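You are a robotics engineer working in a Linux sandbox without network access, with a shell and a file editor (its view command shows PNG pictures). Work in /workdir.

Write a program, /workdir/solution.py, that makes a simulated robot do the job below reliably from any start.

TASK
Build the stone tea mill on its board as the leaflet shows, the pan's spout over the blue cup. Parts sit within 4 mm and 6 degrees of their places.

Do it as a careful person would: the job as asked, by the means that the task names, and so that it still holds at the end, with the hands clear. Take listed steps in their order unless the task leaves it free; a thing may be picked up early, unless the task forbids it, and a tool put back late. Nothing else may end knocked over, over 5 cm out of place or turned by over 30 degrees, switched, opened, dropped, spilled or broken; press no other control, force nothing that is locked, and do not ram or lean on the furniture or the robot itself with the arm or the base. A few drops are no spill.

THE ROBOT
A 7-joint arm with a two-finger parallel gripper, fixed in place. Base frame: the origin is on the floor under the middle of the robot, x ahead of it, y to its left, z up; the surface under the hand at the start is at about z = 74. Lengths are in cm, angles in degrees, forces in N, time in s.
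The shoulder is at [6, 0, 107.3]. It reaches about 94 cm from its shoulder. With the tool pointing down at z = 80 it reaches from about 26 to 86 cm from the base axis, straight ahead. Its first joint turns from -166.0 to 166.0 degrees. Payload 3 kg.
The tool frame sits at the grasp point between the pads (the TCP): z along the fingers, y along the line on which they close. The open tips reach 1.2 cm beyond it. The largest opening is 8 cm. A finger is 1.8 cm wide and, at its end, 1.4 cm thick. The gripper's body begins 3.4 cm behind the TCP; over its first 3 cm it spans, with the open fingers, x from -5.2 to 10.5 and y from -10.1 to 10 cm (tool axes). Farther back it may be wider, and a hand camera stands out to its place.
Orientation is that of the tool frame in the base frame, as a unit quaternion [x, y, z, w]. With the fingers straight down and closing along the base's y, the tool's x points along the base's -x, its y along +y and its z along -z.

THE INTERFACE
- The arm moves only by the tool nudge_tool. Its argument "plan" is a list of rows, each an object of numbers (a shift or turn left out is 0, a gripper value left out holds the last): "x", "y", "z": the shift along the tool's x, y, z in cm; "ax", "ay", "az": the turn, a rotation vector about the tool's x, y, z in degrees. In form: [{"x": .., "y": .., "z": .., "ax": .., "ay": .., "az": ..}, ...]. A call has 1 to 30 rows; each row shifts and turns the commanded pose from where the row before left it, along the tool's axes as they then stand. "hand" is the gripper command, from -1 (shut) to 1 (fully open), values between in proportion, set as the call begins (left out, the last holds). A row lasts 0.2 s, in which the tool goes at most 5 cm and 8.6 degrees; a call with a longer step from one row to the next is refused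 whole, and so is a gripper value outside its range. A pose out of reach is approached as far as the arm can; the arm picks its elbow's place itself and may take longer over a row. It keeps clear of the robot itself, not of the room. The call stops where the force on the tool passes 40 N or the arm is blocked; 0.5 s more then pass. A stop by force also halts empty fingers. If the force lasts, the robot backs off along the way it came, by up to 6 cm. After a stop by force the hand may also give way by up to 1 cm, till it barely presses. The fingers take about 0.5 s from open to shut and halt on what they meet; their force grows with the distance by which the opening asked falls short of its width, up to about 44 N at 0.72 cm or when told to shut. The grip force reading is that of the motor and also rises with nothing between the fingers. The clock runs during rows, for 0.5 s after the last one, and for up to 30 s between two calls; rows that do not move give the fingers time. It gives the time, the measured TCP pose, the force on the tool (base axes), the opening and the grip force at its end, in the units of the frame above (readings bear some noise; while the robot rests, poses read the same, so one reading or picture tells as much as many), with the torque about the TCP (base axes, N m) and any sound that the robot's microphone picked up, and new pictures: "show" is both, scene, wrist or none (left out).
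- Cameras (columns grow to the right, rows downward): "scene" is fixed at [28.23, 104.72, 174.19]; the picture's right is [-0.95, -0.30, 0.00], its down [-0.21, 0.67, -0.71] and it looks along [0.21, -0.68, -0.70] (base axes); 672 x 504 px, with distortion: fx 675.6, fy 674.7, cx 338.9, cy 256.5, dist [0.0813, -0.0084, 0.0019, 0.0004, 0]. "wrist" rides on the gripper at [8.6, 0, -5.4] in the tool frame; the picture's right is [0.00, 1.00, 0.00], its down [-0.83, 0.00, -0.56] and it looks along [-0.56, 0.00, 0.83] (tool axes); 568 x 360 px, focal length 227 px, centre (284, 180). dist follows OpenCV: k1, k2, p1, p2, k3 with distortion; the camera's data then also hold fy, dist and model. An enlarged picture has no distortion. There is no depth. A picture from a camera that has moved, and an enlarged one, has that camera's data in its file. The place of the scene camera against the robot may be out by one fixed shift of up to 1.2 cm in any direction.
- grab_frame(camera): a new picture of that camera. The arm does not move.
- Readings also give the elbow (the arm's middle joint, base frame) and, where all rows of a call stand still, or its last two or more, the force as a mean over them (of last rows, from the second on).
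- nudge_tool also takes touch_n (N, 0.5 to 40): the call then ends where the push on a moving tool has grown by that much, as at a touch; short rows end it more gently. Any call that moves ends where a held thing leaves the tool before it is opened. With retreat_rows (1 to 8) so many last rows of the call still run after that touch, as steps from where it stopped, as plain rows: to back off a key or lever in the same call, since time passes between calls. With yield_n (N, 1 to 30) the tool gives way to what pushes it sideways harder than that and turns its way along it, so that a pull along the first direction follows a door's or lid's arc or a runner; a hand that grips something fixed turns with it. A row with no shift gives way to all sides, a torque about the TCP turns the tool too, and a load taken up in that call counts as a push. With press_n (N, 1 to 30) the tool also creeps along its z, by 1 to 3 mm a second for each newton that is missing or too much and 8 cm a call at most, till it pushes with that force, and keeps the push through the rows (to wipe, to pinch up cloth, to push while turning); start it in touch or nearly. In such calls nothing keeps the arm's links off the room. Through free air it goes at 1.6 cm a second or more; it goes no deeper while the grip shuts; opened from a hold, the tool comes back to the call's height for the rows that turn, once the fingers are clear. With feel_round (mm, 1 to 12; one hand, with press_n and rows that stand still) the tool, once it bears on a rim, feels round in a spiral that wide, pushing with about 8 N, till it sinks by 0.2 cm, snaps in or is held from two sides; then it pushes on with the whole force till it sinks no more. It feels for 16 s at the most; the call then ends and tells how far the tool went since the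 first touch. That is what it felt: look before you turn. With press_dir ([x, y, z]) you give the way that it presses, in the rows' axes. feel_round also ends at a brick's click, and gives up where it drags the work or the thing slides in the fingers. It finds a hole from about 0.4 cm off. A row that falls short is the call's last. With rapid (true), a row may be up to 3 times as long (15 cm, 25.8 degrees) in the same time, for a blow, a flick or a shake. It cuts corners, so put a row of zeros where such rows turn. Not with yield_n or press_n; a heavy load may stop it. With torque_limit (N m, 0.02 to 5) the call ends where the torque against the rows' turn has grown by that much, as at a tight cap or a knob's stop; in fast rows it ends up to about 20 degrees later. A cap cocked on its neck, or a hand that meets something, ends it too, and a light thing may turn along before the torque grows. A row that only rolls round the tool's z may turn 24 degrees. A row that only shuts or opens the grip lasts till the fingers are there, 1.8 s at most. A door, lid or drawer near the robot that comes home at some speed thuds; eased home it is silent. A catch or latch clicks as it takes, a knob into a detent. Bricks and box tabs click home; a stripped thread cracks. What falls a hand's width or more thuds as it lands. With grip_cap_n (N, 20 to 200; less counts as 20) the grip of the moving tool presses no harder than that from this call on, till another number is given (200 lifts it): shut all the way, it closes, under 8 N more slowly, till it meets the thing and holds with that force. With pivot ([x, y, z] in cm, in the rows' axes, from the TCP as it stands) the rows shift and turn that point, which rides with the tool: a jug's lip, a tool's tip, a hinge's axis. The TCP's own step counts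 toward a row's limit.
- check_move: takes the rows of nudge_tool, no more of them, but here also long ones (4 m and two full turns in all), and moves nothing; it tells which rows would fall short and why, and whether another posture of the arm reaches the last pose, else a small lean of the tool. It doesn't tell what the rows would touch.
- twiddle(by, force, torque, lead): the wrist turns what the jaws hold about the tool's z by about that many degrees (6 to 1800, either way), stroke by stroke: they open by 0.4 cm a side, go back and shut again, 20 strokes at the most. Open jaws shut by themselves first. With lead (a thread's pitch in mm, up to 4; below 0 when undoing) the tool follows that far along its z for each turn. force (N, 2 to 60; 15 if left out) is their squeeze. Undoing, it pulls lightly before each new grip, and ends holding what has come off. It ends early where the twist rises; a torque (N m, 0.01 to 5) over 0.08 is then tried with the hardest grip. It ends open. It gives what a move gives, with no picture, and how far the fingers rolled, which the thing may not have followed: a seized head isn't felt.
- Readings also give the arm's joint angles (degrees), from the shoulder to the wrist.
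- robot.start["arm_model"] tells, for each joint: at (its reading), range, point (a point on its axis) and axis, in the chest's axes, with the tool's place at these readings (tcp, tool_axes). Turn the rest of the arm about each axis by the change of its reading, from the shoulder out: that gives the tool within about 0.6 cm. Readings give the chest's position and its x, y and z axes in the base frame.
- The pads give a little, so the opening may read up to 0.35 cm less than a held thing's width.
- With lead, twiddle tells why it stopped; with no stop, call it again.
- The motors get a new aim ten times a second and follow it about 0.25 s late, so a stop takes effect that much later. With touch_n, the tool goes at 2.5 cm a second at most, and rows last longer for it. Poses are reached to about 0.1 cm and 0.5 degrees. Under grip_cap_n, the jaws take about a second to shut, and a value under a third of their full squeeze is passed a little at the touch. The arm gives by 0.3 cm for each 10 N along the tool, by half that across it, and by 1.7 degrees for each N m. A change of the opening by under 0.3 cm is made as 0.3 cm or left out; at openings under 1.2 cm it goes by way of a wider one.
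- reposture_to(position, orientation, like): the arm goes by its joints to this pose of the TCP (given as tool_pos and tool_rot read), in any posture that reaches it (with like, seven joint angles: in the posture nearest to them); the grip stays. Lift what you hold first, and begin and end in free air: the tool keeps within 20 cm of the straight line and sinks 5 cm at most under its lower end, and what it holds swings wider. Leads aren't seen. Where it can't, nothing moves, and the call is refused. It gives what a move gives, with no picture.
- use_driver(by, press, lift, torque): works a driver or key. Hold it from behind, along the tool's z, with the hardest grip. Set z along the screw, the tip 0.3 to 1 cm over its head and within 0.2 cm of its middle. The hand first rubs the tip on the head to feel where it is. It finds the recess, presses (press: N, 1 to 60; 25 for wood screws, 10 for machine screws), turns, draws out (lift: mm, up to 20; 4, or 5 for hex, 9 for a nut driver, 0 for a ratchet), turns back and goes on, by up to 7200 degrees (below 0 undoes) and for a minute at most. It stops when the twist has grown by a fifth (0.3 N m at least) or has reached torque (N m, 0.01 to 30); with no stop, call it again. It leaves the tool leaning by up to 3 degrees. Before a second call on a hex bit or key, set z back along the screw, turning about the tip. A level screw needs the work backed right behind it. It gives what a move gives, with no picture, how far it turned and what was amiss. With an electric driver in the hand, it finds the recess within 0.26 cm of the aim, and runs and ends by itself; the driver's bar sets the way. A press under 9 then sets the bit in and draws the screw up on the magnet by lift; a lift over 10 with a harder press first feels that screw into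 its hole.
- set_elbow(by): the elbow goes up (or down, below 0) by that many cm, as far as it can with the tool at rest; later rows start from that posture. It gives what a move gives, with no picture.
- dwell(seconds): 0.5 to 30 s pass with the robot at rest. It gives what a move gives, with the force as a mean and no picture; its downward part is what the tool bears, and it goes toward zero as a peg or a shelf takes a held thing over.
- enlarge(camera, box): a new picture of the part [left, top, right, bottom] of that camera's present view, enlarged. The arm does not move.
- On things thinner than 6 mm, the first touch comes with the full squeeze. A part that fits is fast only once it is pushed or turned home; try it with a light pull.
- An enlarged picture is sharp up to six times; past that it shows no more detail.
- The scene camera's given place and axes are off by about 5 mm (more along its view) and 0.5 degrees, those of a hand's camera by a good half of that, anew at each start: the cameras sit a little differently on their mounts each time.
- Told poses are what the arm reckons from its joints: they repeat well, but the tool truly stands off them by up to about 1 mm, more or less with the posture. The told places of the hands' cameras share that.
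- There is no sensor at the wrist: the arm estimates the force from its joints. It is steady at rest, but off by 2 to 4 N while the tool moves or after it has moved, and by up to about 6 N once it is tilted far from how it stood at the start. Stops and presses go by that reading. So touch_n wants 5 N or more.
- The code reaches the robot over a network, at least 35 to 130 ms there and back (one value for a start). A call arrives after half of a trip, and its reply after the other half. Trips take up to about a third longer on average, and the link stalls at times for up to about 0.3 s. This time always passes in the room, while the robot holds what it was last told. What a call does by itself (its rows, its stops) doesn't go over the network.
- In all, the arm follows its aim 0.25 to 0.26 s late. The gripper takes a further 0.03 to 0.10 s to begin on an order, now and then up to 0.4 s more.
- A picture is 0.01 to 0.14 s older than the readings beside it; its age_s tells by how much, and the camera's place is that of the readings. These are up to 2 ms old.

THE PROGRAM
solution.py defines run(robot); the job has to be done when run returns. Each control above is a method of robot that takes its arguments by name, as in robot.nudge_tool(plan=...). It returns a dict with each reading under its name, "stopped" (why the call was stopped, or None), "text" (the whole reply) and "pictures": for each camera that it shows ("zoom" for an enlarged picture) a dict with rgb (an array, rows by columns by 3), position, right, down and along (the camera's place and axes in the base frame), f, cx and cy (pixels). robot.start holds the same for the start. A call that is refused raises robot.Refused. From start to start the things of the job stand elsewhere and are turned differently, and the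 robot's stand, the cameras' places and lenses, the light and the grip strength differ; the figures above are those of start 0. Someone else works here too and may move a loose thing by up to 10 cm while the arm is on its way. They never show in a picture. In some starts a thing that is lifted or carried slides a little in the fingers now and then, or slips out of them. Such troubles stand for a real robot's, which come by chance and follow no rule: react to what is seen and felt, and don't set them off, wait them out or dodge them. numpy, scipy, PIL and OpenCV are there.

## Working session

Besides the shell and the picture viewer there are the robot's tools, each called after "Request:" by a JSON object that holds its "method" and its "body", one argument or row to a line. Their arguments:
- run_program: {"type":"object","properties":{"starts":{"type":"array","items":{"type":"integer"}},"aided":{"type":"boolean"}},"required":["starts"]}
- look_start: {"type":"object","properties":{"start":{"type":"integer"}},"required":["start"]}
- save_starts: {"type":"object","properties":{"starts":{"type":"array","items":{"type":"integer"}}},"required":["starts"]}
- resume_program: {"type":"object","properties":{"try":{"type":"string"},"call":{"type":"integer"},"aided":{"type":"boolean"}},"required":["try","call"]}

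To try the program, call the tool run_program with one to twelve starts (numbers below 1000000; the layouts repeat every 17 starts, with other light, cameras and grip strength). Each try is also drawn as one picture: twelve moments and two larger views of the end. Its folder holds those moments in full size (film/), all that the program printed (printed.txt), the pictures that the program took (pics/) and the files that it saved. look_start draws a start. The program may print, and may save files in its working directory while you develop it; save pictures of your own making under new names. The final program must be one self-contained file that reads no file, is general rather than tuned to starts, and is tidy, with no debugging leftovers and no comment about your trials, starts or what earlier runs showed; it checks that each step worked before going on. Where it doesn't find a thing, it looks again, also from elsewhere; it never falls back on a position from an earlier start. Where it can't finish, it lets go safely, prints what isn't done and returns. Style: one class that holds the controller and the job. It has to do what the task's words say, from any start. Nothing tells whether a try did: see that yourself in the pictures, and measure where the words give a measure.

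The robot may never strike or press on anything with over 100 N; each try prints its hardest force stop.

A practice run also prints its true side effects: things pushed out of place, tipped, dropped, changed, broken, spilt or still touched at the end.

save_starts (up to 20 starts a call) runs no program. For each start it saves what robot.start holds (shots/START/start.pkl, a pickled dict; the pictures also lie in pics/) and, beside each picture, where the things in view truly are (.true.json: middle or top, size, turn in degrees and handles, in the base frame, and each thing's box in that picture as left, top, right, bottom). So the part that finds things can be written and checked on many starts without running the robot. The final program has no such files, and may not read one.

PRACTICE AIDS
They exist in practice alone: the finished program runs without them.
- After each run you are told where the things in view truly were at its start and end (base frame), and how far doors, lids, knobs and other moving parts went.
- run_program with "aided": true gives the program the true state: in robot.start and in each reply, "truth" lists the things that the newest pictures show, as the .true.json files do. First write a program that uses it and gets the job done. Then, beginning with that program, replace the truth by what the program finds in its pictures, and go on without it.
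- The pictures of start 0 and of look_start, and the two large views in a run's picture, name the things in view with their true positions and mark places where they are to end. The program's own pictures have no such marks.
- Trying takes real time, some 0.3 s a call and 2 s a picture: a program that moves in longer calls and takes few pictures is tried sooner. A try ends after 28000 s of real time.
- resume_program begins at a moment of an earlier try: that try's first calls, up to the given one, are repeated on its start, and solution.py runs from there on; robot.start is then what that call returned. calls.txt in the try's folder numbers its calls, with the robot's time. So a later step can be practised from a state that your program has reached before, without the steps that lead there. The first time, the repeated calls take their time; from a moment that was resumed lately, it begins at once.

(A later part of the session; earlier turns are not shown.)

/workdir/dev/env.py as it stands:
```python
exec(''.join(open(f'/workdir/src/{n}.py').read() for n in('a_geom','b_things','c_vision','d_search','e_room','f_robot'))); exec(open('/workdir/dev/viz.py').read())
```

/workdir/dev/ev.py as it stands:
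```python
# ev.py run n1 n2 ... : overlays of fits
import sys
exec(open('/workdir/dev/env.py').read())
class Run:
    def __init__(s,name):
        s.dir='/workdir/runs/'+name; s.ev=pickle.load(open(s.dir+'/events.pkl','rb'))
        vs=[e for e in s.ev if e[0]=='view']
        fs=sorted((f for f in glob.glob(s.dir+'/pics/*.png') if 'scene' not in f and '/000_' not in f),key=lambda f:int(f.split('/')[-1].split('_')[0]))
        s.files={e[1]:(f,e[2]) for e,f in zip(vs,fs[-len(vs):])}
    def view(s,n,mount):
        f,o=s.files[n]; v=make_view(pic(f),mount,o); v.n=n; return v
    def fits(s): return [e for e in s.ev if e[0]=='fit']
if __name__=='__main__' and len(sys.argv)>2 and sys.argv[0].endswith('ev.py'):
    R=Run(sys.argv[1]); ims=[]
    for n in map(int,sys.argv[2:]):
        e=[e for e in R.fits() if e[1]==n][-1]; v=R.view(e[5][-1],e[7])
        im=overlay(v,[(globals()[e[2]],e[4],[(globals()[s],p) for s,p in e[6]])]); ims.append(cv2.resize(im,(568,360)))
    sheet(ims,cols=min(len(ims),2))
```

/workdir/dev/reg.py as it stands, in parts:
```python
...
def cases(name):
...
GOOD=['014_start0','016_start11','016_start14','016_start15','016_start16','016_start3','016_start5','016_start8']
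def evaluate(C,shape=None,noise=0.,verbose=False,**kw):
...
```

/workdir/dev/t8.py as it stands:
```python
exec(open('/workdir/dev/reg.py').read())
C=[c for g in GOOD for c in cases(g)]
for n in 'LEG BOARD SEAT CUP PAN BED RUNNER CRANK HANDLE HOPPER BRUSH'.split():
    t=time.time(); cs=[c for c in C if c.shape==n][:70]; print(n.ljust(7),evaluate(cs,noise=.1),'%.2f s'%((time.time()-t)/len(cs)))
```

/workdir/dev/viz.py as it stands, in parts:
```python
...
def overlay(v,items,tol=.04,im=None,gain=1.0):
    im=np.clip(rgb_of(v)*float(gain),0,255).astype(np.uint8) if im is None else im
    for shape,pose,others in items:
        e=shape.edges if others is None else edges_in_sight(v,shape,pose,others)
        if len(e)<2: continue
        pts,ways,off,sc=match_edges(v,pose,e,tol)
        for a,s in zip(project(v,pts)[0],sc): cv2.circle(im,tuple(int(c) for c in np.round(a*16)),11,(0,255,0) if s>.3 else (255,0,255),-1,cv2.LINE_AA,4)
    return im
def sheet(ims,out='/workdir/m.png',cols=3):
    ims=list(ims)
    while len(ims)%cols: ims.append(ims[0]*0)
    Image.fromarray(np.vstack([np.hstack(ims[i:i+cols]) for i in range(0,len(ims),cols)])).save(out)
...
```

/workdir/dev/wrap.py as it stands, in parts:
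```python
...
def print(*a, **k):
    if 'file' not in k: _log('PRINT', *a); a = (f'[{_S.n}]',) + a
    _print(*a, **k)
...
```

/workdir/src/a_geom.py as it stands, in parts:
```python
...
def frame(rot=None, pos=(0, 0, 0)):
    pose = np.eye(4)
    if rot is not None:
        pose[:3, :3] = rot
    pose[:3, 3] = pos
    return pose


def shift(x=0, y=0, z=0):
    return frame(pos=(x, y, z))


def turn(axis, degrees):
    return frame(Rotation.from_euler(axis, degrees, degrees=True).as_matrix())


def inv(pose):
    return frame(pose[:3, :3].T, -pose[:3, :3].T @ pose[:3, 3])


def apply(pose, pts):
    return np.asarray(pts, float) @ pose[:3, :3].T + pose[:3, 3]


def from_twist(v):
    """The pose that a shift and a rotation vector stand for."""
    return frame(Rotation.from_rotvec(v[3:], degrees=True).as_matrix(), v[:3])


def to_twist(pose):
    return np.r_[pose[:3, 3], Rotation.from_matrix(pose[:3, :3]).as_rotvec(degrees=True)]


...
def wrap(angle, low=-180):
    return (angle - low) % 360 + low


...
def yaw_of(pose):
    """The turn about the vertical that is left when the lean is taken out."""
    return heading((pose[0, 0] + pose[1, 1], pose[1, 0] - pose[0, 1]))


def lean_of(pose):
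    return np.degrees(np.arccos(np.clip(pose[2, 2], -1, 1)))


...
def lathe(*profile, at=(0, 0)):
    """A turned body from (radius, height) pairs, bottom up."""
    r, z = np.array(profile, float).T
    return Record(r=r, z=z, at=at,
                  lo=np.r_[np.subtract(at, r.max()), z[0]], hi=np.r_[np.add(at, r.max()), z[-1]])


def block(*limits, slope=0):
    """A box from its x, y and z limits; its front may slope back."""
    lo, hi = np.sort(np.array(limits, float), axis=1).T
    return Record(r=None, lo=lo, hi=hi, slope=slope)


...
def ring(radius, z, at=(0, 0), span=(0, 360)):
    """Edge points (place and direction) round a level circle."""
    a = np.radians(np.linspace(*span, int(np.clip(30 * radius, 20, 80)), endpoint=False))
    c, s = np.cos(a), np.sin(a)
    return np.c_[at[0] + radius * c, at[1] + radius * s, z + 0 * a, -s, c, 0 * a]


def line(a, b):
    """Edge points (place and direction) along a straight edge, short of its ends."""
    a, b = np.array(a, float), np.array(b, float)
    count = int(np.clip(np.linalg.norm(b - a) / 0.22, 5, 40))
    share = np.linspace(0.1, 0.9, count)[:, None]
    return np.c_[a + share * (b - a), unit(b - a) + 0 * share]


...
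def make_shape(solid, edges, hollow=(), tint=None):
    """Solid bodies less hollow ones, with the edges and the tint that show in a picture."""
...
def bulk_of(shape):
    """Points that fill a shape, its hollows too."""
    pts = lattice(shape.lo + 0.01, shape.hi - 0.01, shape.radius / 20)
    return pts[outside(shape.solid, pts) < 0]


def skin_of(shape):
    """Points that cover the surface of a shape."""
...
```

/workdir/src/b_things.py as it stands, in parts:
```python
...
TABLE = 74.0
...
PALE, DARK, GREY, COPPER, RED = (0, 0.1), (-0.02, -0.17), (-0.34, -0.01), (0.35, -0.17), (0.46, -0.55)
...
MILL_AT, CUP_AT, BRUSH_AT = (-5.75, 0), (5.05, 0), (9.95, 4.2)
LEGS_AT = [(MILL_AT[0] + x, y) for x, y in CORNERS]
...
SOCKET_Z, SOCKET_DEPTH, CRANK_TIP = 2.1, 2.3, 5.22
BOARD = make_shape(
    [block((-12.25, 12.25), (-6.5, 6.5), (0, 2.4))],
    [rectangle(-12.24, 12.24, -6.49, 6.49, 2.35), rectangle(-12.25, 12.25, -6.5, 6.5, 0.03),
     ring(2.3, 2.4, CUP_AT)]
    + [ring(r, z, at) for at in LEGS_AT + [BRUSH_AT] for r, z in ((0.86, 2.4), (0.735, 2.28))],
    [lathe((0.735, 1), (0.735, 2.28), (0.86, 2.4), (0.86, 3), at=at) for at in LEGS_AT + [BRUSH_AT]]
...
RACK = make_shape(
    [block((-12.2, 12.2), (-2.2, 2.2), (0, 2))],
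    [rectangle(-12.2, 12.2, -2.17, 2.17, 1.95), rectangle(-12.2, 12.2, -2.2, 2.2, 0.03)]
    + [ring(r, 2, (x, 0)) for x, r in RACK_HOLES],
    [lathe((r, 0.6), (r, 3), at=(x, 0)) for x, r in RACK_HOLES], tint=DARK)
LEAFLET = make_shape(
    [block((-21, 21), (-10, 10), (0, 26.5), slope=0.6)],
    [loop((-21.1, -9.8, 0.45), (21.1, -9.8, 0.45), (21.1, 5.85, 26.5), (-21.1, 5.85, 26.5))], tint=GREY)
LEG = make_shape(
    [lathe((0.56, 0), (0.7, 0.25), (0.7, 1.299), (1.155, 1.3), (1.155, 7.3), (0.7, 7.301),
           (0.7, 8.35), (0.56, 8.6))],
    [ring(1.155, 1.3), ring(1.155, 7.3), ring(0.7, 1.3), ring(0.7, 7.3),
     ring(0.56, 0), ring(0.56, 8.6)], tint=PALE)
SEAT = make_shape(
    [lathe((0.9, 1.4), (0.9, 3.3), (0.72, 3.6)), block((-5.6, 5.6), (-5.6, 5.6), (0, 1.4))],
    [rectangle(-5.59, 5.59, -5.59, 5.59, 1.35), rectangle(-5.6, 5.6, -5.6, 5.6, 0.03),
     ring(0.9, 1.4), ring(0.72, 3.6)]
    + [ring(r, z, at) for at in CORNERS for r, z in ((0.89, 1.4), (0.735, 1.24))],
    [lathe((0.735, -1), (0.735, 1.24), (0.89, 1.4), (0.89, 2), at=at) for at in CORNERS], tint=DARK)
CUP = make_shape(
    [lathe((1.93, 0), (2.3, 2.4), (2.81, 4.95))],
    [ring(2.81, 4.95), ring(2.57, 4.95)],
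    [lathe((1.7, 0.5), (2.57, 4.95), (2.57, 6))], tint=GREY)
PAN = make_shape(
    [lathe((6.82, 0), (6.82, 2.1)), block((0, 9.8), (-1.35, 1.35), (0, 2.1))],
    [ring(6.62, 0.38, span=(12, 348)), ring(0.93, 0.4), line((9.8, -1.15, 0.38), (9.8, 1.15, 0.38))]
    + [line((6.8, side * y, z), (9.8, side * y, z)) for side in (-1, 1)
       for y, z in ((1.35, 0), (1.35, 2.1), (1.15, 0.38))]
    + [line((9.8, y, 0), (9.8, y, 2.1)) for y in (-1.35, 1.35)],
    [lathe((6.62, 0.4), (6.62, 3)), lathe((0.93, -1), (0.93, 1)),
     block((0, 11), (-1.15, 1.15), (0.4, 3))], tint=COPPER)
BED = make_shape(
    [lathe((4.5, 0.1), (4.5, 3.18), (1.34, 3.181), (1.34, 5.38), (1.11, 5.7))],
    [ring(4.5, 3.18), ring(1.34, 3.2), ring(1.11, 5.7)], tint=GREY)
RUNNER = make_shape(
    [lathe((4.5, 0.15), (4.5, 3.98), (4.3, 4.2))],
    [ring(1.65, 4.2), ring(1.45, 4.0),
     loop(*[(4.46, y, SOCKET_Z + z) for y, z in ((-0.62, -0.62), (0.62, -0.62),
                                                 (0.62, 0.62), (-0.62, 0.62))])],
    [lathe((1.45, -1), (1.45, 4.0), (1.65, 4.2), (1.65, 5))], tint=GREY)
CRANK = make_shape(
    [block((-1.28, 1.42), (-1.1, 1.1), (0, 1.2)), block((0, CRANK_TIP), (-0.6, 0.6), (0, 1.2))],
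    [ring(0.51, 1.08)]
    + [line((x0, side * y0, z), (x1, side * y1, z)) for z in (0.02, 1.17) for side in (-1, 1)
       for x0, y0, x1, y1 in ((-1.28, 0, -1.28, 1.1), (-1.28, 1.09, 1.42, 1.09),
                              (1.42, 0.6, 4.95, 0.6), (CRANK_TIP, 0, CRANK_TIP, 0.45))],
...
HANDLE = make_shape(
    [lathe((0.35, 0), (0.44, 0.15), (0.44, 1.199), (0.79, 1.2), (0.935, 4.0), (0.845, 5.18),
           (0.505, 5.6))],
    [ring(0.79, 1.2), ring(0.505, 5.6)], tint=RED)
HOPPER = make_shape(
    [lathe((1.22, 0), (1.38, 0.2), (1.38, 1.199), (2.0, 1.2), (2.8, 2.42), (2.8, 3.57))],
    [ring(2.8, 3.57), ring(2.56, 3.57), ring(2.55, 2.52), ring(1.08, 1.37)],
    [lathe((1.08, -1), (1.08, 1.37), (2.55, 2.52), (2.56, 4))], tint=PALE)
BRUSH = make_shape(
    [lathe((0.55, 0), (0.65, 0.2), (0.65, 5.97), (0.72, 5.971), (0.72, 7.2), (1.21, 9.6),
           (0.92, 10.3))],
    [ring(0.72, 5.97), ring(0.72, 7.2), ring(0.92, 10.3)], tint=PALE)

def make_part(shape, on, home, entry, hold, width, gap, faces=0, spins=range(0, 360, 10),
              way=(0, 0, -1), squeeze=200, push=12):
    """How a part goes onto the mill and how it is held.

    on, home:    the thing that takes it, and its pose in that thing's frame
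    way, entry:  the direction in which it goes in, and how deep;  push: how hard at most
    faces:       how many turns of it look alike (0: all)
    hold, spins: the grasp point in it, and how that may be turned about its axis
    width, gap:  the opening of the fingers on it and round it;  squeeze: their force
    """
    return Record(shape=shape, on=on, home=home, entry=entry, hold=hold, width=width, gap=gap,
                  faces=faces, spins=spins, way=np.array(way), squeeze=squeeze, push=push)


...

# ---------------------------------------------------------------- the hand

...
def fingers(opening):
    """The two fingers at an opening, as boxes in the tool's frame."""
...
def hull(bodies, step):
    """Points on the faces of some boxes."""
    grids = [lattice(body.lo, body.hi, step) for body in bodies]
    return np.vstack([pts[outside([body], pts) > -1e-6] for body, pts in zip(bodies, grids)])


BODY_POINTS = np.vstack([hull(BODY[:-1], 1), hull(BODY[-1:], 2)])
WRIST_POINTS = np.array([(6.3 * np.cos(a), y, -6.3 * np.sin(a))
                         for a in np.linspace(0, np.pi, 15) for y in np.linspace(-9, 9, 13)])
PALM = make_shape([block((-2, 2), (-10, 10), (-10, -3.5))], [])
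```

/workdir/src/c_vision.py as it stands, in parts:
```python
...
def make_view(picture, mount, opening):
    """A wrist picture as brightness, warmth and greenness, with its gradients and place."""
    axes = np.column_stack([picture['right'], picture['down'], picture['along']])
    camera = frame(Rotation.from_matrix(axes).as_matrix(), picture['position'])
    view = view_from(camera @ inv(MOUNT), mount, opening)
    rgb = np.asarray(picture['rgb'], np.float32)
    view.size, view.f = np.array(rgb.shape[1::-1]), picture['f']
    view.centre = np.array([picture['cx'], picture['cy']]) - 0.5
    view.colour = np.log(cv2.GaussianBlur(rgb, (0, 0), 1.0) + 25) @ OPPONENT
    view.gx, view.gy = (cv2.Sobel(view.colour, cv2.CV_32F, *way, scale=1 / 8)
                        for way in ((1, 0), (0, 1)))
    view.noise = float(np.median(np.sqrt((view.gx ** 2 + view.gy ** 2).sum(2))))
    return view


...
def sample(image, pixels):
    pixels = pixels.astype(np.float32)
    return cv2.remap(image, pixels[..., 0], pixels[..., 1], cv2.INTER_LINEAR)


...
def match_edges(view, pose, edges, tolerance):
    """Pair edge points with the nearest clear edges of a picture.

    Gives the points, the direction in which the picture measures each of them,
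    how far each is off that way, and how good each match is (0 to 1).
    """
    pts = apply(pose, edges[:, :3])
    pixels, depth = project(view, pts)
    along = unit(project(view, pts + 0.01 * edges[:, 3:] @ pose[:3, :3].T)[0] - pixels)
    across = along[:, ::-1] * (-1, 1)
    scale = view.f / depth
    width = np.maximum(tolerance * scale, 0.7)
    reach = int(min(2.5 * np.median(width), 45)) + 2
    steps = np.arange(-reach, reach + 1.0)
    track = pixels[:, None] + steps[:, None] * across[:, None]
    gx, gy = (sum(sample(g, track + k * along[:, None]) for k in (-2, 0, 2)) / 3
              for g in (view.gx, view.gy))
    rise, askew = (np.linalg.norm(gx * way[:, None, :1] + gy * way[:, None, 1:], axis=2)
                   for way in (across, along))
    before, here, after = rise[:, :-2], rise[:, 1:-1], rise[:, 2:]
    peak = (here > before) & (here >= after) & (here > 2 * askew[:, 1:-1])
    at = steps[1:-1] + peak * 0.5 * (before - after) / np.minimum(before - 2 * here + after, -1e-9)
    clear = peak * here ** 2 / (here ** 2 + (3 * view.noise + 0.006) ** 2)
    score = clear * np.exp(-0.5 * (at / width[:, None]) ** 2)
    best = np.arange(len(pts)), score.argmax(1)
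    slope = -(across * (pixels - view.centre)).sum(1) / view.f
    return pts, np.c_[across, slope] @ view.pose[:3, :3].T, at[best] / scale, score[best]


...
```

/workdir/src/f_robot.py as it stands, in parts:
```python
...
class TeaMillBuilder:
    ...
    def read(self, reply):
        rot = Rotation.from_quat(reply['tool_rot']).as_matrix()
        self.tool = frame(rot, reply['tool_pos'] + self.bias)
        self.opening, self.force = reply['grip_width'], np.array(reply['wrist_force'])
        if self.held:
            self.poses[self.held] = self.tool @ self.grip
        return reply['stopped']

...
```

```bash
cd /workdir; cp -r src src_v1; python - <<'E'
import re
p='src/a_geom.py'; s=open(p).read()
s=s.replace("""def turn(axis, degrees):
    return frame(Rotation.from_euler(axis, degrees, degrees=True).as_matrix())
""","""def turn(axis, degrees):
    return from_twist([0, 0, 0] + [degrees * (axis == name) for name in 'xyz'])
""")
s=s.replace("return frame(Rotation.from_rotvec(v[3:], degrees=True).as_matrix(), v[:3])","return frame(cv2.Rodrigues(np.radians(v[3:]))[0], v[:3])")
s=s.replace("return np.r_[pose[:3, 3], Rotation.from_matrix(pose[:3, :3]).as_rotvec(degrees=True)]","return np.append(pose[:3, 3], np.degrees(cv2.Rodrigues(pose[:3, :3])[0]))")
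open(p,'w').write(s)
p='src/c_vision.py'; s=open(p).read()
s=s.replace("""    view.gx, view.gy = (cv2.Sobel(view.colour, cv2.CV_32F, *way, scale=1 / 8)
                        for way in ((1, 0), (0, 1)))
    view.noise = float(np.median(np.sqrt((view.gx ** 2 + view.gy ** 2).sum(2))))
""","""    gx, gy = (cv2.Sobel(view.colour, cv2.CV_32F, *way, scale=1 / 8) for way in ((1, 0), (0, 1)))
    view.noise = float(np.median(np.sqrt((gx ** 2 + gy ** 2).sum(2))))
""")
s=s.replace("with its gradients and place","with its noise and place")
s=s.replace("""    gx, gy = (sum(sample(g, track + k * along[:, None]) for k in (-2, 0, 2)) / 3
              for g in (view.gx, view.gy))
    rise, askew = (np.linalg.norm(gx * way[:, None, :1] + gy * way[:, None, 1:], axis=2)
                   for way in (across, along))
""","""    strips = [sample(view.colour, track + k * along[:, None]) for k in (-2.4, -0.8, 0.8, 2.4)]
    rise = np.linalg.norm(np.gradient(sum(strips) / 4, axis=1), axis=2)
    askew = np.linalg.norm(strips[3] - strips[0], axis=2) / 4.8
""")
s=s.replace("reach = int(min(2.5 * np.median(width), 45)) + 2","reach = int(min(2.5 * np.median(width), 45)) + 3")
open(p,'w').write(s)
E
time python dev/t8.py
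```

```text
LEG     n 70  xy rms 0.070 max 0.15  z mean -0.003 rms 0.042 max 0.13  lean rms 0.30 yaw rms 0.00 q mean 0.69 min 0.44 0.03 s
BOARD   n 50  xy rms 0.061 max 0.11  z mean -0.028 rms 0.036 max 0.12  lean rms 0.01 yaw rms 0.28 q mean 0.52 min 0.44 0.04 s
SEAT    n 60  xy rms 0.068 max 0.15  z mean -0.013 rms 0.038 max 0.13  lean rms 0.26 yaw rms 0.34 q mean 0.59 min 0.44 0.04 s
CUP     n 49  xy rms 0.076 max 0.18  z mean 0.056 rms 0.049 max 0.16  lean rms 0.58 yaw rms 0.00 q mean 0.61 min 0.43 0.04 s
PAN     n 56  xy rms 0.105 max 0.22  z mean -0.092 rms 0.078 max 0.46  lean rms 0.41 yaw rms 0.90 q mean 0.61 min 0.42 0.03 s
BED     n 56  xy rms 0.051 max 0.10  z mean 0.004 rms 0.043 max 0.12  lean rms 0.34 yaw rms 0.00 q mean 0.68 min 0.53 0.04 s
RUNNER  n 70  xy rms 0.085 max 0.18  z mean 0.074 rms 0.043 max 0.15  lean rms 0.29 yaw rms 11.50 q mean 0.70 min 0.55 0.03 s
CRANK   n 36  xy rms 0.104 max 0.23  z mean 0.031 rms 0.051 max 0.15  lean rms 0.57 yaw rms 0.40 q mean 0.76 min 0.63 0.03 s
HANDLE  n 35  xy rms 0.063 max 0.12  z mean -0.001 rms 0.046 max 0.10  lean rms 0.54 yaw rms 0.00 q mean 0.78 min 0.68 0.03 s
HOPPER  n 28  xy rms 0.051 max 0.09  z mean -0.028 rms 0.030 max 0.09  lean rms 0.27 yaw rms 0.00 q mean 0.72 min 0.60 0.04 s
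BRUSH   n 28  xy rms 0.104 max 0.18  z mean 0.067 rms 0.058 max 0.18  lean rms 0.78 yaw rms 0.00 q mean 0.65 min 0.48 0.03 s
real	0m18.539s
user	0m17.497s
sys	0m1.034s
```

```bash
cd /workdir; cat > dev/t9.py <<'E'
exec(open('/workdir/dev/reg.py').read())
C=[c for g in GOOD for c in cases(g) if c.shape=='PAN']
print(evaluate(C,noise=.1,verbose=True))
ims=[]
for c in (C[0],C[5],C[13],C[20]):
    e=c.e; v=c.R.view(e[5][-1],e[7]); print(c.R.dir[-12:],e[1])
    p=shift(*(c.true-apply(e[4],PAN.middle)))@e[4]
    im=overlay(v,[(PAN,p,[(globals()[s],q) for s,q in e[6]])]); ims.append(cv2.resize(im,(568,360)))
sheet(ims,cols=2)
E
python dev/t9.py
```

```text
s/014_start0 223 [ 0.17  0.04 -0.12  0.76  0.62  1.84]
s/016_start5 227 [ 0.09 -0.07 -0.17  0.6   0.76  0.52]
s/016_start5 231 [ 0.    0.22 -0.1   0.24  0.54 -0.18]
s/016_start8 225 [-0.15 -0.15 -0.18  0.46  0.55  1.49]
s/016_start8 227 [-0.13 -0.17 -0.2   0.34  0.58  1.39]
s/016_start8 231 [-0.02  0.12 -0.46  0.66  0.44  1.61]
s/016_start8 235 [-0.17  0.13 -0.31 -1.01  0.43  0.77]
s/016_start8 255 [ 0.02  0.07 -0.24  0.36  0.49 -0.71]
n 56  xy rms 0.105 max 0.22  z mean -0.092 rms 0.078 max 0.46  lean rms 0.41 yaw rms 0.90 q mean 0.61 min 0.42
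s/014_start0 218
s/014_start0 232
/016_start11 232
/016_start14 231
```

View /workdir/m.png

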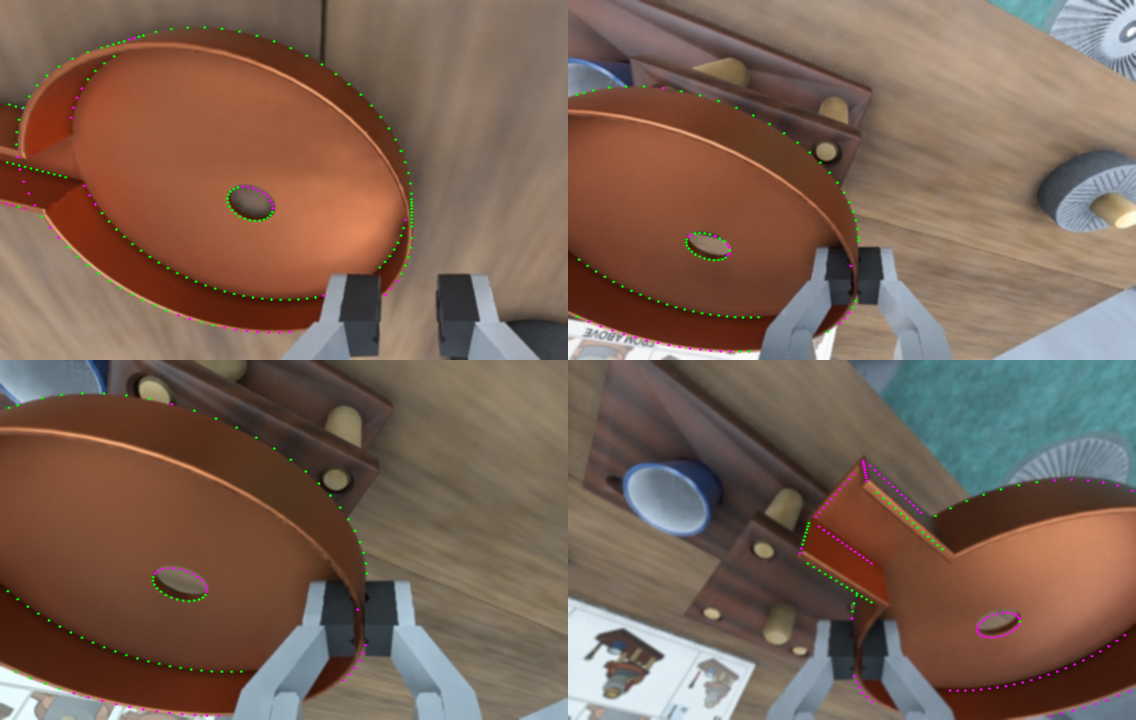

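```bash
cd /workdir; cat > dev/t9.py <<'E'
exec(open('/workdir/dev/reg.py').read())
C=[c for g in GOOD for c in cases(g) if c.shape=='PAN']
def pan(R=6.82,H=2.1,r=6.62,fl=.38,rims=(),b=0,L=9.8,w=1.35,wi=1.15,hole=.93,hz=.4,R0=None):
    s=make_shape([lathe((R0 or R, b), (R, H)), block((0, L), (-w, w), (b, H))],
    [ring(r, fl, span=(12, 348)), ring(hole, hz), line((L, -wi, fl), (L, wi, fl))]+[ring(a,z,span=(12,348)) for a,z in rims]
    + [line((6.8, side * y, z), (L, side * y, z)) for side in (-1, 1) for y, z in ((w, b), (w, H), (wi, fl))]
    + [line((L, y, b), (L, y, H)) for y in (-w, w)],
    [lathe((r, fl+.02), (r, 3)), lathe((hole, -1), (hole, 1)), block((0, 11), (-wi, wi), (fl+.02, 3))], tint=COPPER)
    s.middle=PAN.middle; return s
def show(**k): print(k,evaluate(C,pan(**k),noise=.1),flush=True)
show()
for rims in ([(6.8,2.1)],[(6.62,2.1)],[(6.8,2.1),(6.62,2.1)],[(6.8,2.2),(6.62,2.2)],[(6.8,2.0),(6.62,2.0)]): show(rims=rims,H=rims[0][1])
for k in (dict(R=6.75),dict(R=6.7,r=6.55),dict(r=6.55),dict(r=6.68),dict(fl=.3,hz=.3),dict(fl=.25,hz=.25),dict(fl=.45),dict(b=.1),dict(L=9.7),dict(L=9.9),dict(w=1.3,wi=1.1),dict(w=1.4,wi=1.2),dict(hole=.97),dict(H=2.0),dict(H=2.2)): show(**k)
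E
python dev/t9.py
```

```text
{} n 56  xy rms 0.105 max 0.22  z mean -0.092 rms 0.078 max 0.46  lean rms 0.41 yaw rms 0.90 q mean 0.61 min 0.42
{'rims': [(6.8, 2.1)], 'H': 2.1} n 56  xy rms 0.105 max 0.22  z mean -0.094 rms 0.059 max 0.27  lean rms 0.36 yaw rms 0.91 q mean 0.63 min 0.43
{'rims': [(6.62, 2.1)], 'H': 2.1} n 56  xy rms 0.094 max 0.23  z mean -0.075 rms 0.060 max 0.23  lean rms 0.47 yaw rms 0.87 q mean 0.60 min 0.50
{'rims': [(6.8, 2.1), (6.62, 2.1)], 'H': 2.1} n 56  xy rms 0.095 max 0.22  z mean -0.072 rms 0.054 max 0.23  lean rms 0.35 yaw rms 0.85 q mean 0.59 min 0.44
{'rims': [(6.8, 2.2), (6.62, 2.2)], 'H': 2.2} n 56  xy rms 0.100 max 0.22  z mean -0.114 rms 0.061 max 0.26  lean rms 0.47 yaw rms 0.89 q mean 0.53 min 0.44
{'rims': [(6.8, 2.0), (6.62, 2.0)], 'H': 2.0} n 56  xy rms 0.088 max 0.22  z mean -0.039 rms 0.066 max 0.22  lean rms 0.53 yaw rms 0.85 q mean 0.52 min 0.43
{'R': 6.75} n 56  xy rms 0.100 max 0.19  z mean -0.062 rms 0.085 max 0.44  lean rms 0.40 yaw rms 0.80 q mean 0.63 min 0.45
{'R': 6.7, 'r': 6.55} n 56  xy rms 0.140 max 0.26  z mean -0.036 rms 0.110 max 0.54  lean rms 0.52 yaw rms 0.81 q mean 0.58 min 0.39
{'r': 6.55} n 56  xy rms 0.111 max 0.23  z mean -0.088 rms 0.085 max 0.45  lean rms 0.59 yaw rms 1.01 q mean 0.56 min 0.37
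{'r': 6.68} n 56  xy rms 0.106 max 0.22  z mean -0.110 rms 0.080 max 0.46  lean rms 0.38 yaw rms 0.88 q mean 0.64 min 0.41
{'fl': 0.3, 'hz': 0.3} n 56  xy rms 0.105 max 0.23  z mean -0.031 rms 0.101 max 0.42  lean rms 0.56 yaw rms 0.95 q mean 0.61 min 0.40
{'fl': 0.25, 'hz': 0.25} n 56  xy rms 0.110 max 0.25  z mean -0.007 rms 0.109 max 0.38  lean rms 0.73 yaw rms 0.97 q mean 0.55 min 0.37
{'fl': 0.45} n 56  xy rms 0.100 max 0.22  z mean -0.111 rms 0.083 max 0.53  lean rms 0.40 yaw rms 0.92 q mean 0.64 min 0.37
{'b': 0.1} n 56  xy rms 0.098 max 0.22  z mean -0.091 rms 0.076 max 0.44  lean rms 0.43 yaw rms 0.88 q mean 0.62 min 0.44
{'L': 9.7} n 56  xy rms 0.105 max 0.22  z mean -0.096 rms 0.099 max 0.48  lean rms 0.46 yaw rms 0.99 q mean 0.59 min 0.39
{'L': 9.9} n 56  xy rms 0.122 max 0.24  z mean -0.103 rms 0.084 max 0.45  lean rms 0.43 yaw rms 0.94 q mean 0.61 min 0.43
{'w': 1.3, 'wi': 1.1} n 56  xy rms 0.104 max 0.24  z mean -0.088 rms 0.074 max 0.43  lean rms 0.45 yaw rms 0.92 q mean 0.62 min 0.42
{'w': 1.4, 'wi': 1.2} n 56  xy rms 0.106 max 0.26  z mean -0.094 rms 0.083 max 0.45  lean rms 0.43 yaw rms 0.92 q mean 0.61 min 0.39
{'hole': 0.97} n 56  xy rms 0.105 max 0.23  z mean -0.093 rms 0.068 max 0.40  lean rms 0.39 yaw rms 0.91 q mean 0.62 min 0.40
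{'H': 2.0} n 56  xy rms 0.098 max 0.22  z mean -0.076 rms 0.064 max 0.29  lean rms 0.47 yaw rms 0.93 q mean 0.62 min 0.42
{'H': 2.2} n 56  xy rms 0.109 max 0.23  z mean -0.104 rms 0.102 max 0.53  lean rms 0.58 yaw rms 0.96 q mean 0.59 min 0.39
```

```bash
cd /workdir; cat > dev/t9b.py <<'E'
exec(open('/workdir/dev/t9.py').read().split('show()\n')[0])
C=C[::2]
def score(k):
    k=dict(k); k['rims']=[(k['R'],k['H']),(k['r'],k['H'])]
    s=evaluate(C,pan(**k),noise=.1); w=s.split()
    xy,zm,zr,lean,yaw,q=float(w[4]),float(w[9]),float(w[11]),float(w[16]),float(w[19]),float(w[22])
    return q-xy-abs(zm)-zr-.1*lean,s
k=dict(R=6.8,H=2.1,r=6.65,fl=.38,b=0.03,L=9.8,w=1.35,wi=1.15,hole=.95,hz=.4)
best,s=score(k); print(s)
for step in (.05,.03,.03):
    for key in k:
        for d in (step,-step):
            k2={**k,key:round(k[key]+d,3)}; v,s=score(k2)
            if v>best+.002: best,k=v,k2; print(key,k[key],s,flush=True); break
print(k)
E
python dev/t9b.py | tail -12
```

```text
n 28  xy rms 0.092 max 0.20  z mean -0.067 rms 0.045 max 0.17  lean rms 0.30 yaw rms 0.84 q mean 0.63 min 0.49
R 6.75 n 28  xy rms 0.095 max 0.17  z mean -0.047 rms 0.056 max 0.17  lean rms 0.32 yaw rms 0.81 q mean 0.64 min 0.51
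r 6.6 n 28  xy rms 0.100 max 0.18  z mean -0.021 rms 0.051 max 0.13  lean rms 0.31 yaw rms 0.81 q mean 0.62 min 0.48
L 9.75 n 28  xy rms 0.103 max 0.18  z mean -0.016 rms 0.047 max 0.13  lean rms 0.30 yaw rms 0.82 q mean 0.62 min 0.47
w 1.3 n 28  xy rms 0.106 max 0.19  z mean -0.015 rms 0.044 max 0.12  lean rms 0.30 yaw rms 0.80 q mean 0.63 min 0.51
hz 0.35 n 28  xy rms 0.112 max 0.21  z mean 0.001 rms 0.042 max 0.11  lean rms 0.30 yaw rms 0.81 q mean 0.63 min 0.50
b 0.0 n 28  xy rms 0.108 max 0.20  z mean -0.001 rms 0.042 max 0.11  lean rms 0.30 yaw rms 0.82 q mean 0.63 min 0.50
{'R': 6.75, 'H': 2.1, 'r': 6.6, 'fl': 0.38, 'b': 0.0, 'L': 9.75, 'w': 1.3, 'wi': 1.15, 'hole': 0.95, 'hz': 0.35}
```

```bash
cd /workdir; python - <<'E'
p='src/b_things.py'; s=open(p).read()
a=s.index("PAN = make_shape("); b=s.index("BED = make_shape(")
s=s[:a]+'''PAN = make_shape(
    [lathe((6.76, 0), (6.76, 2.1)), block((0, 9.75), (-1.3, 1.3), (0, 2.1))],
    [ring(r, z, span=(12, 348)) for r, z in ((6.61, 0.38), (6.61, 2.1), (6.76, 2.1))]
    + [line((6.8, side * y, z), (9.75, side * y, z)) for side in (-1, 1)
       for y, z in ((1.3, 0), (1.3, 2.1), (1.15, 0.38))]
    + [line((9.75, y, 0), (9.75, y, 2.1)) for y in (-1.3, 1.3)]
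    + [line((9.75, -1.15, 0.38), (9.75, 1.15, 0.38)), ring(0.95, 0.36)],
    [lathe((6.61, 0.4), (6.61, 3)), lathe((0.95, -1), (0.95, 1)),
     block((0, 11), (-1.15, 1.15), (0.4, 3))], tint=COPPER)
'''+s[b:]
a=s.index("def make_part("); b=s.index("# ---------------------------------------------------------------- the hand")
s=s[:a]+'''def make_hold(at, width, gap, play=0.3, spins=range(0, 360, 10), across=0, fits=True):
    """A way to take a part.

    at, spins:   the grasp point in it, and how that may be turned about its axis
    across:      the turn from its y to the line on which the fingers close
    width, gap:  the opening of the fingers on it and round it
    play:        how much higher the fingers may take it, to keep off what it lies on
    fits:        whether it can be mounted from this hold
    """
    return Record(at=at, width=width, gap=gap, play=play, spins=spins, across=across, fits=fits,
                  load=hull(fingers(gap), 0.5))


def make_part(shape, needs, home, entry, holds, faces=0, leans=(), way=(0, 0, -1), past=0.3,
              squeeze=200):
    """How a part goes onto the mill.

    needs, home: what has to be there, and its pose in the frame of the first of those
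    way, entry:  the direction in which it goes in, and how deep
    past:        how far beyond its home it is pushed, unless it is felt to be there
    faces:       how many turns of it look alike (0: all)
    leans:       the leans at which it rests on a table, besides upright
    """
    return Record(shape=shape, needs=needs, on=needs[0], home=home, entry=entry, holds=holds,
                  faces=faces, leans=(0, *leans), way=np.array(way), past=past, squeeze=squeeze)


LEGS = ['leg 1', 'leg 2', 'leg 3', 'leg 4']
END_FOR_END = shift(z=LEG.hi[2]) @ turn('y', 180)
PARTS = {           # in the leaflet's order
    **{name: make_part(LEG, ['board'], shift(*at, 1.1), 1.3,
                       [make_hold((0, 0, z), 2.3, 4.2, 0.7) for z in (6.3, 2.3, 4.3)], leans=[90])
       for name, at in zip(LEGS, LEGS_AT)},
    'seat': make_part(SEAT, ['board', *LEGS], shift(*MILL_AT, 8.4), 1.3,
                      [make_hold((0, 0, 3), 1.8, 3.6)], faces=4),
    'cup': make_part(CUP, ['board'], shift(*CUP_AT, 0.9), 1.5,
                     [make_hold((0, 0, 4.3), 5.6, 7.2), make_hold((0, 0, 2), 4.8, 7.2)],
                     leans=[80, 180], squeeze=25),
    'pan': make_part(PAN, ['seat', 'cup'], shift(z=1.4), 2.2,
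                     [make_hold((0, 6.68, 2.05), 0.25, 1.8, spins=range(-50, 240, 10))], faces=1),
    'bed stone': make_part(BED, ['pan'], shift(z=0.4), 1.8, [make_hold((0, 0, 4.75), 2.7, 4.6)]),
    'runner stone': make_part(RUNNER, ['bed stone'], shift(z=3.2) @ turn('z', -90), 2.5,
                              [make_hold((0, 2.8, 3.9), 3.35, 4.3)], faces=1),
    'crank arm': make_part(CRANK, ['runner stone'],
                           shift(4.5 - SOCKET_DEPTH + CRANK_TIP, 0, SOCKET_Z - 0.6) @ turn('z', 180),
                           SOCKET_DEPTH,
                           [make_hold((0, 0, 1.5), 2.2, 3.6, spins=[0]),
                            make_hold((3.2, 0, 0.6), 1.2, 3, 1.15, [0], fits=False),
                            make_hold((1.97, 0, 0.6), 6.5, 8, 1.15, [0], 90, fits=False)],
                           faces=1, leans=[90, 180], way=(1, 0, 0), past=0),
    'crank handle': make_part(HANDLE, ['crank arm'], shift(), 1.2,
                              [make_hold((0, 0, 3.8), 1.85, 3.4, 0.85)], leans=[87]),
    'hopper': make_part(HOPPER, ['runner stone'], shift(z=3), 1.2,
                        [make_hold((0, 0, 3.1), 5.6, 7.2, 0.6)], leans=[57, 180], squeeze=25),
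    'brush': make_part(BRUSH, ['board'], shift(*BRUSH_AT, 0.9), 1.5,
                       [make_hold((0, 0, 7.3), 1.6, 3.8, 0.8), make_hold((0, 0, 4.8), 1.3, 3.6, 0.8)],
                       leans=[87]),
}
SHAPES = {'board': BOARD, 'leaflet': LEAFLET, 'rack': RACK,
          **{name: part.shape for name, part in PARTS.items()}}
HIDDEN_BY = {**dict.fromkeys(LEGS, 'seat'), 'seat': 'pan', 'bed stone': 'runner stone'}


def alike(part):
    """The turns that leave a part as it was."""
    ends = [np.eye(4), END_FOR_END] if part.shape is LEG else [np.eye(4)]
    return [turn('z', yaw) @ end for end in ends for yaw in range(0, 360, 360 // (part.faces or 24))]


def sits(part, pose, home):
    """Whether a part is as good as home."""
    off = inv(home) @ pose
    yaw = wrap(yaw_of(off) * part.faces) / max(part.faces, 1)
    return (np.linalg.norm(off[:3, 3]) < 0.36 and abs(yaw) < 5
            and lean_of(off) < (2.5 if part.shape is LEG else 5))


def resting(shape, pose):
    """A pose raised or lowered till the shape touches the table."""
    return shift(z=TABLE - apply(pose, skin_of(shape))[:, 2].min()) @ pose


'''
hand=open(p).read(); hand=hand[hand.index("# ---------------------------------------------------------------- the hand"):]
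hand=hand.replace("for a in np.linspace(0, np.pi, 15) for y","for a in np.linspace(0, 2 * np.pi, 24) for y")
open('src/b_hand.py','w').write(hand.rstrip()+'\n\n\n')
open(p,'w').write(s)
E
mv src/b_things.py src/c_things.py; mv src/f_robot.py src/g_robot.py; mv src/e_room.py src/f_room.py; mv src/d_search.py src/e_search.py; mv src/c_vision.py src/d_vision.py
sed -i "s#^exec(''.join.*#import glob; exec(''.join(open(f).read() for f in sorted(glob.glob('/workdir/src/?_*.py')))); exec(open('/workdir/dev/viz.py').read())#" dev/env.py
python - <<'E'
exec(open('/workdir/dev/env.py').read())
for n in 'LEG CUP HOPPER HANDLE BRUSH CRANK SEAT PAN'.split():
    s=globals()[n]; k=skin_of(s); print(n,len(k),k.min(0),k.max(0),len(bulk_of(s)))
print(len(BODY_POINTS),len(WRIST_POINTS),len(PARTS['cup'].holds[0].load))
E
cat dev/t5.py
```

```text
LEG 1602 [-1.155 -1.155  0.   ] [1.155 1.155 8.6  ] 2519
CUP 4924 [-2.81 -2.81  0.  ] [2.81 2.81 4.95] 7375
HOPPER 2528 [-2.8 -2.8  0. ] [2.8  2.8  3.57] 6422
HANDLE 890 [-0.935 -0.935  0.   ] [0.935 0.935 5.6  ] 3046
BRUSH 1744 [-1.21 -1.21  0.  ] [ 1.21  1.21 10.3 ] 984
CRANK 1358 [-1.28 -1.1   0.  ] [5.22 1.1  1.2 ] 3264
SEAT 8623 [-5.6 -5.6  0. ] [5.6 5.6 3.6] 3478
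PAN 12150 [-6.76 -6.76  0.  ] [9.75 6.76 2.1 ] 2750
1826 312 548
exec(open('dev/env.py').read())
import sys
M=pickle.load(open('dev/mounts.pkl','rb'))
R={}
for r in RUNS[int(sys.argv[1])::2]:
    V,T=load(r); m,b=M[r]; vs=V['survey']; col=table_colour(vs); oth=[]; t=time.time(); out=[]
    for n in 'BOARD LEAFLET RACK SEAT PAN RUNNER BED CUP HANDLE BRUSH HOPPER LEG LEG LEG LEG CRANK LEG'.split():
        for v in vs: v.pose=v.tool@(MOUNT if n=='BOARD' else m)
        sh=globals()[n]
        f=search(sh,[shift(z=TABLE)],vs,col,*((apply(b,(0,35,0)),22) if n=='LEAFLET' else (b[:3,3],60)),oth)
        if f is None: out.append(n[:3]+' none'); continue
        e=min((to_twist(inv(p)@f.pose) for k,s,p in T if k==n),key=lambda e:np.linalg.norm(e[:2]))
        k={'SEAT':4,'RACK':2}.get(n,1); ye=0 if sh.round else wrap(e[5]*k)/k
        bad=np.linalg.norm(e[:3])>(1.2 if n=='BOARD' else .6) or abs(ye)>3
        out.append('%s %.2f/%.2f'%(n[:3],f.quality,f.tint)+(' BAD%s%.0f'%(e[:3].round(1),ye) if bad else ''))
        oth.append((sh,f.pose))
    print(r[-3:],'%.0fs'%(time.time()-t),' '.join(out))
```

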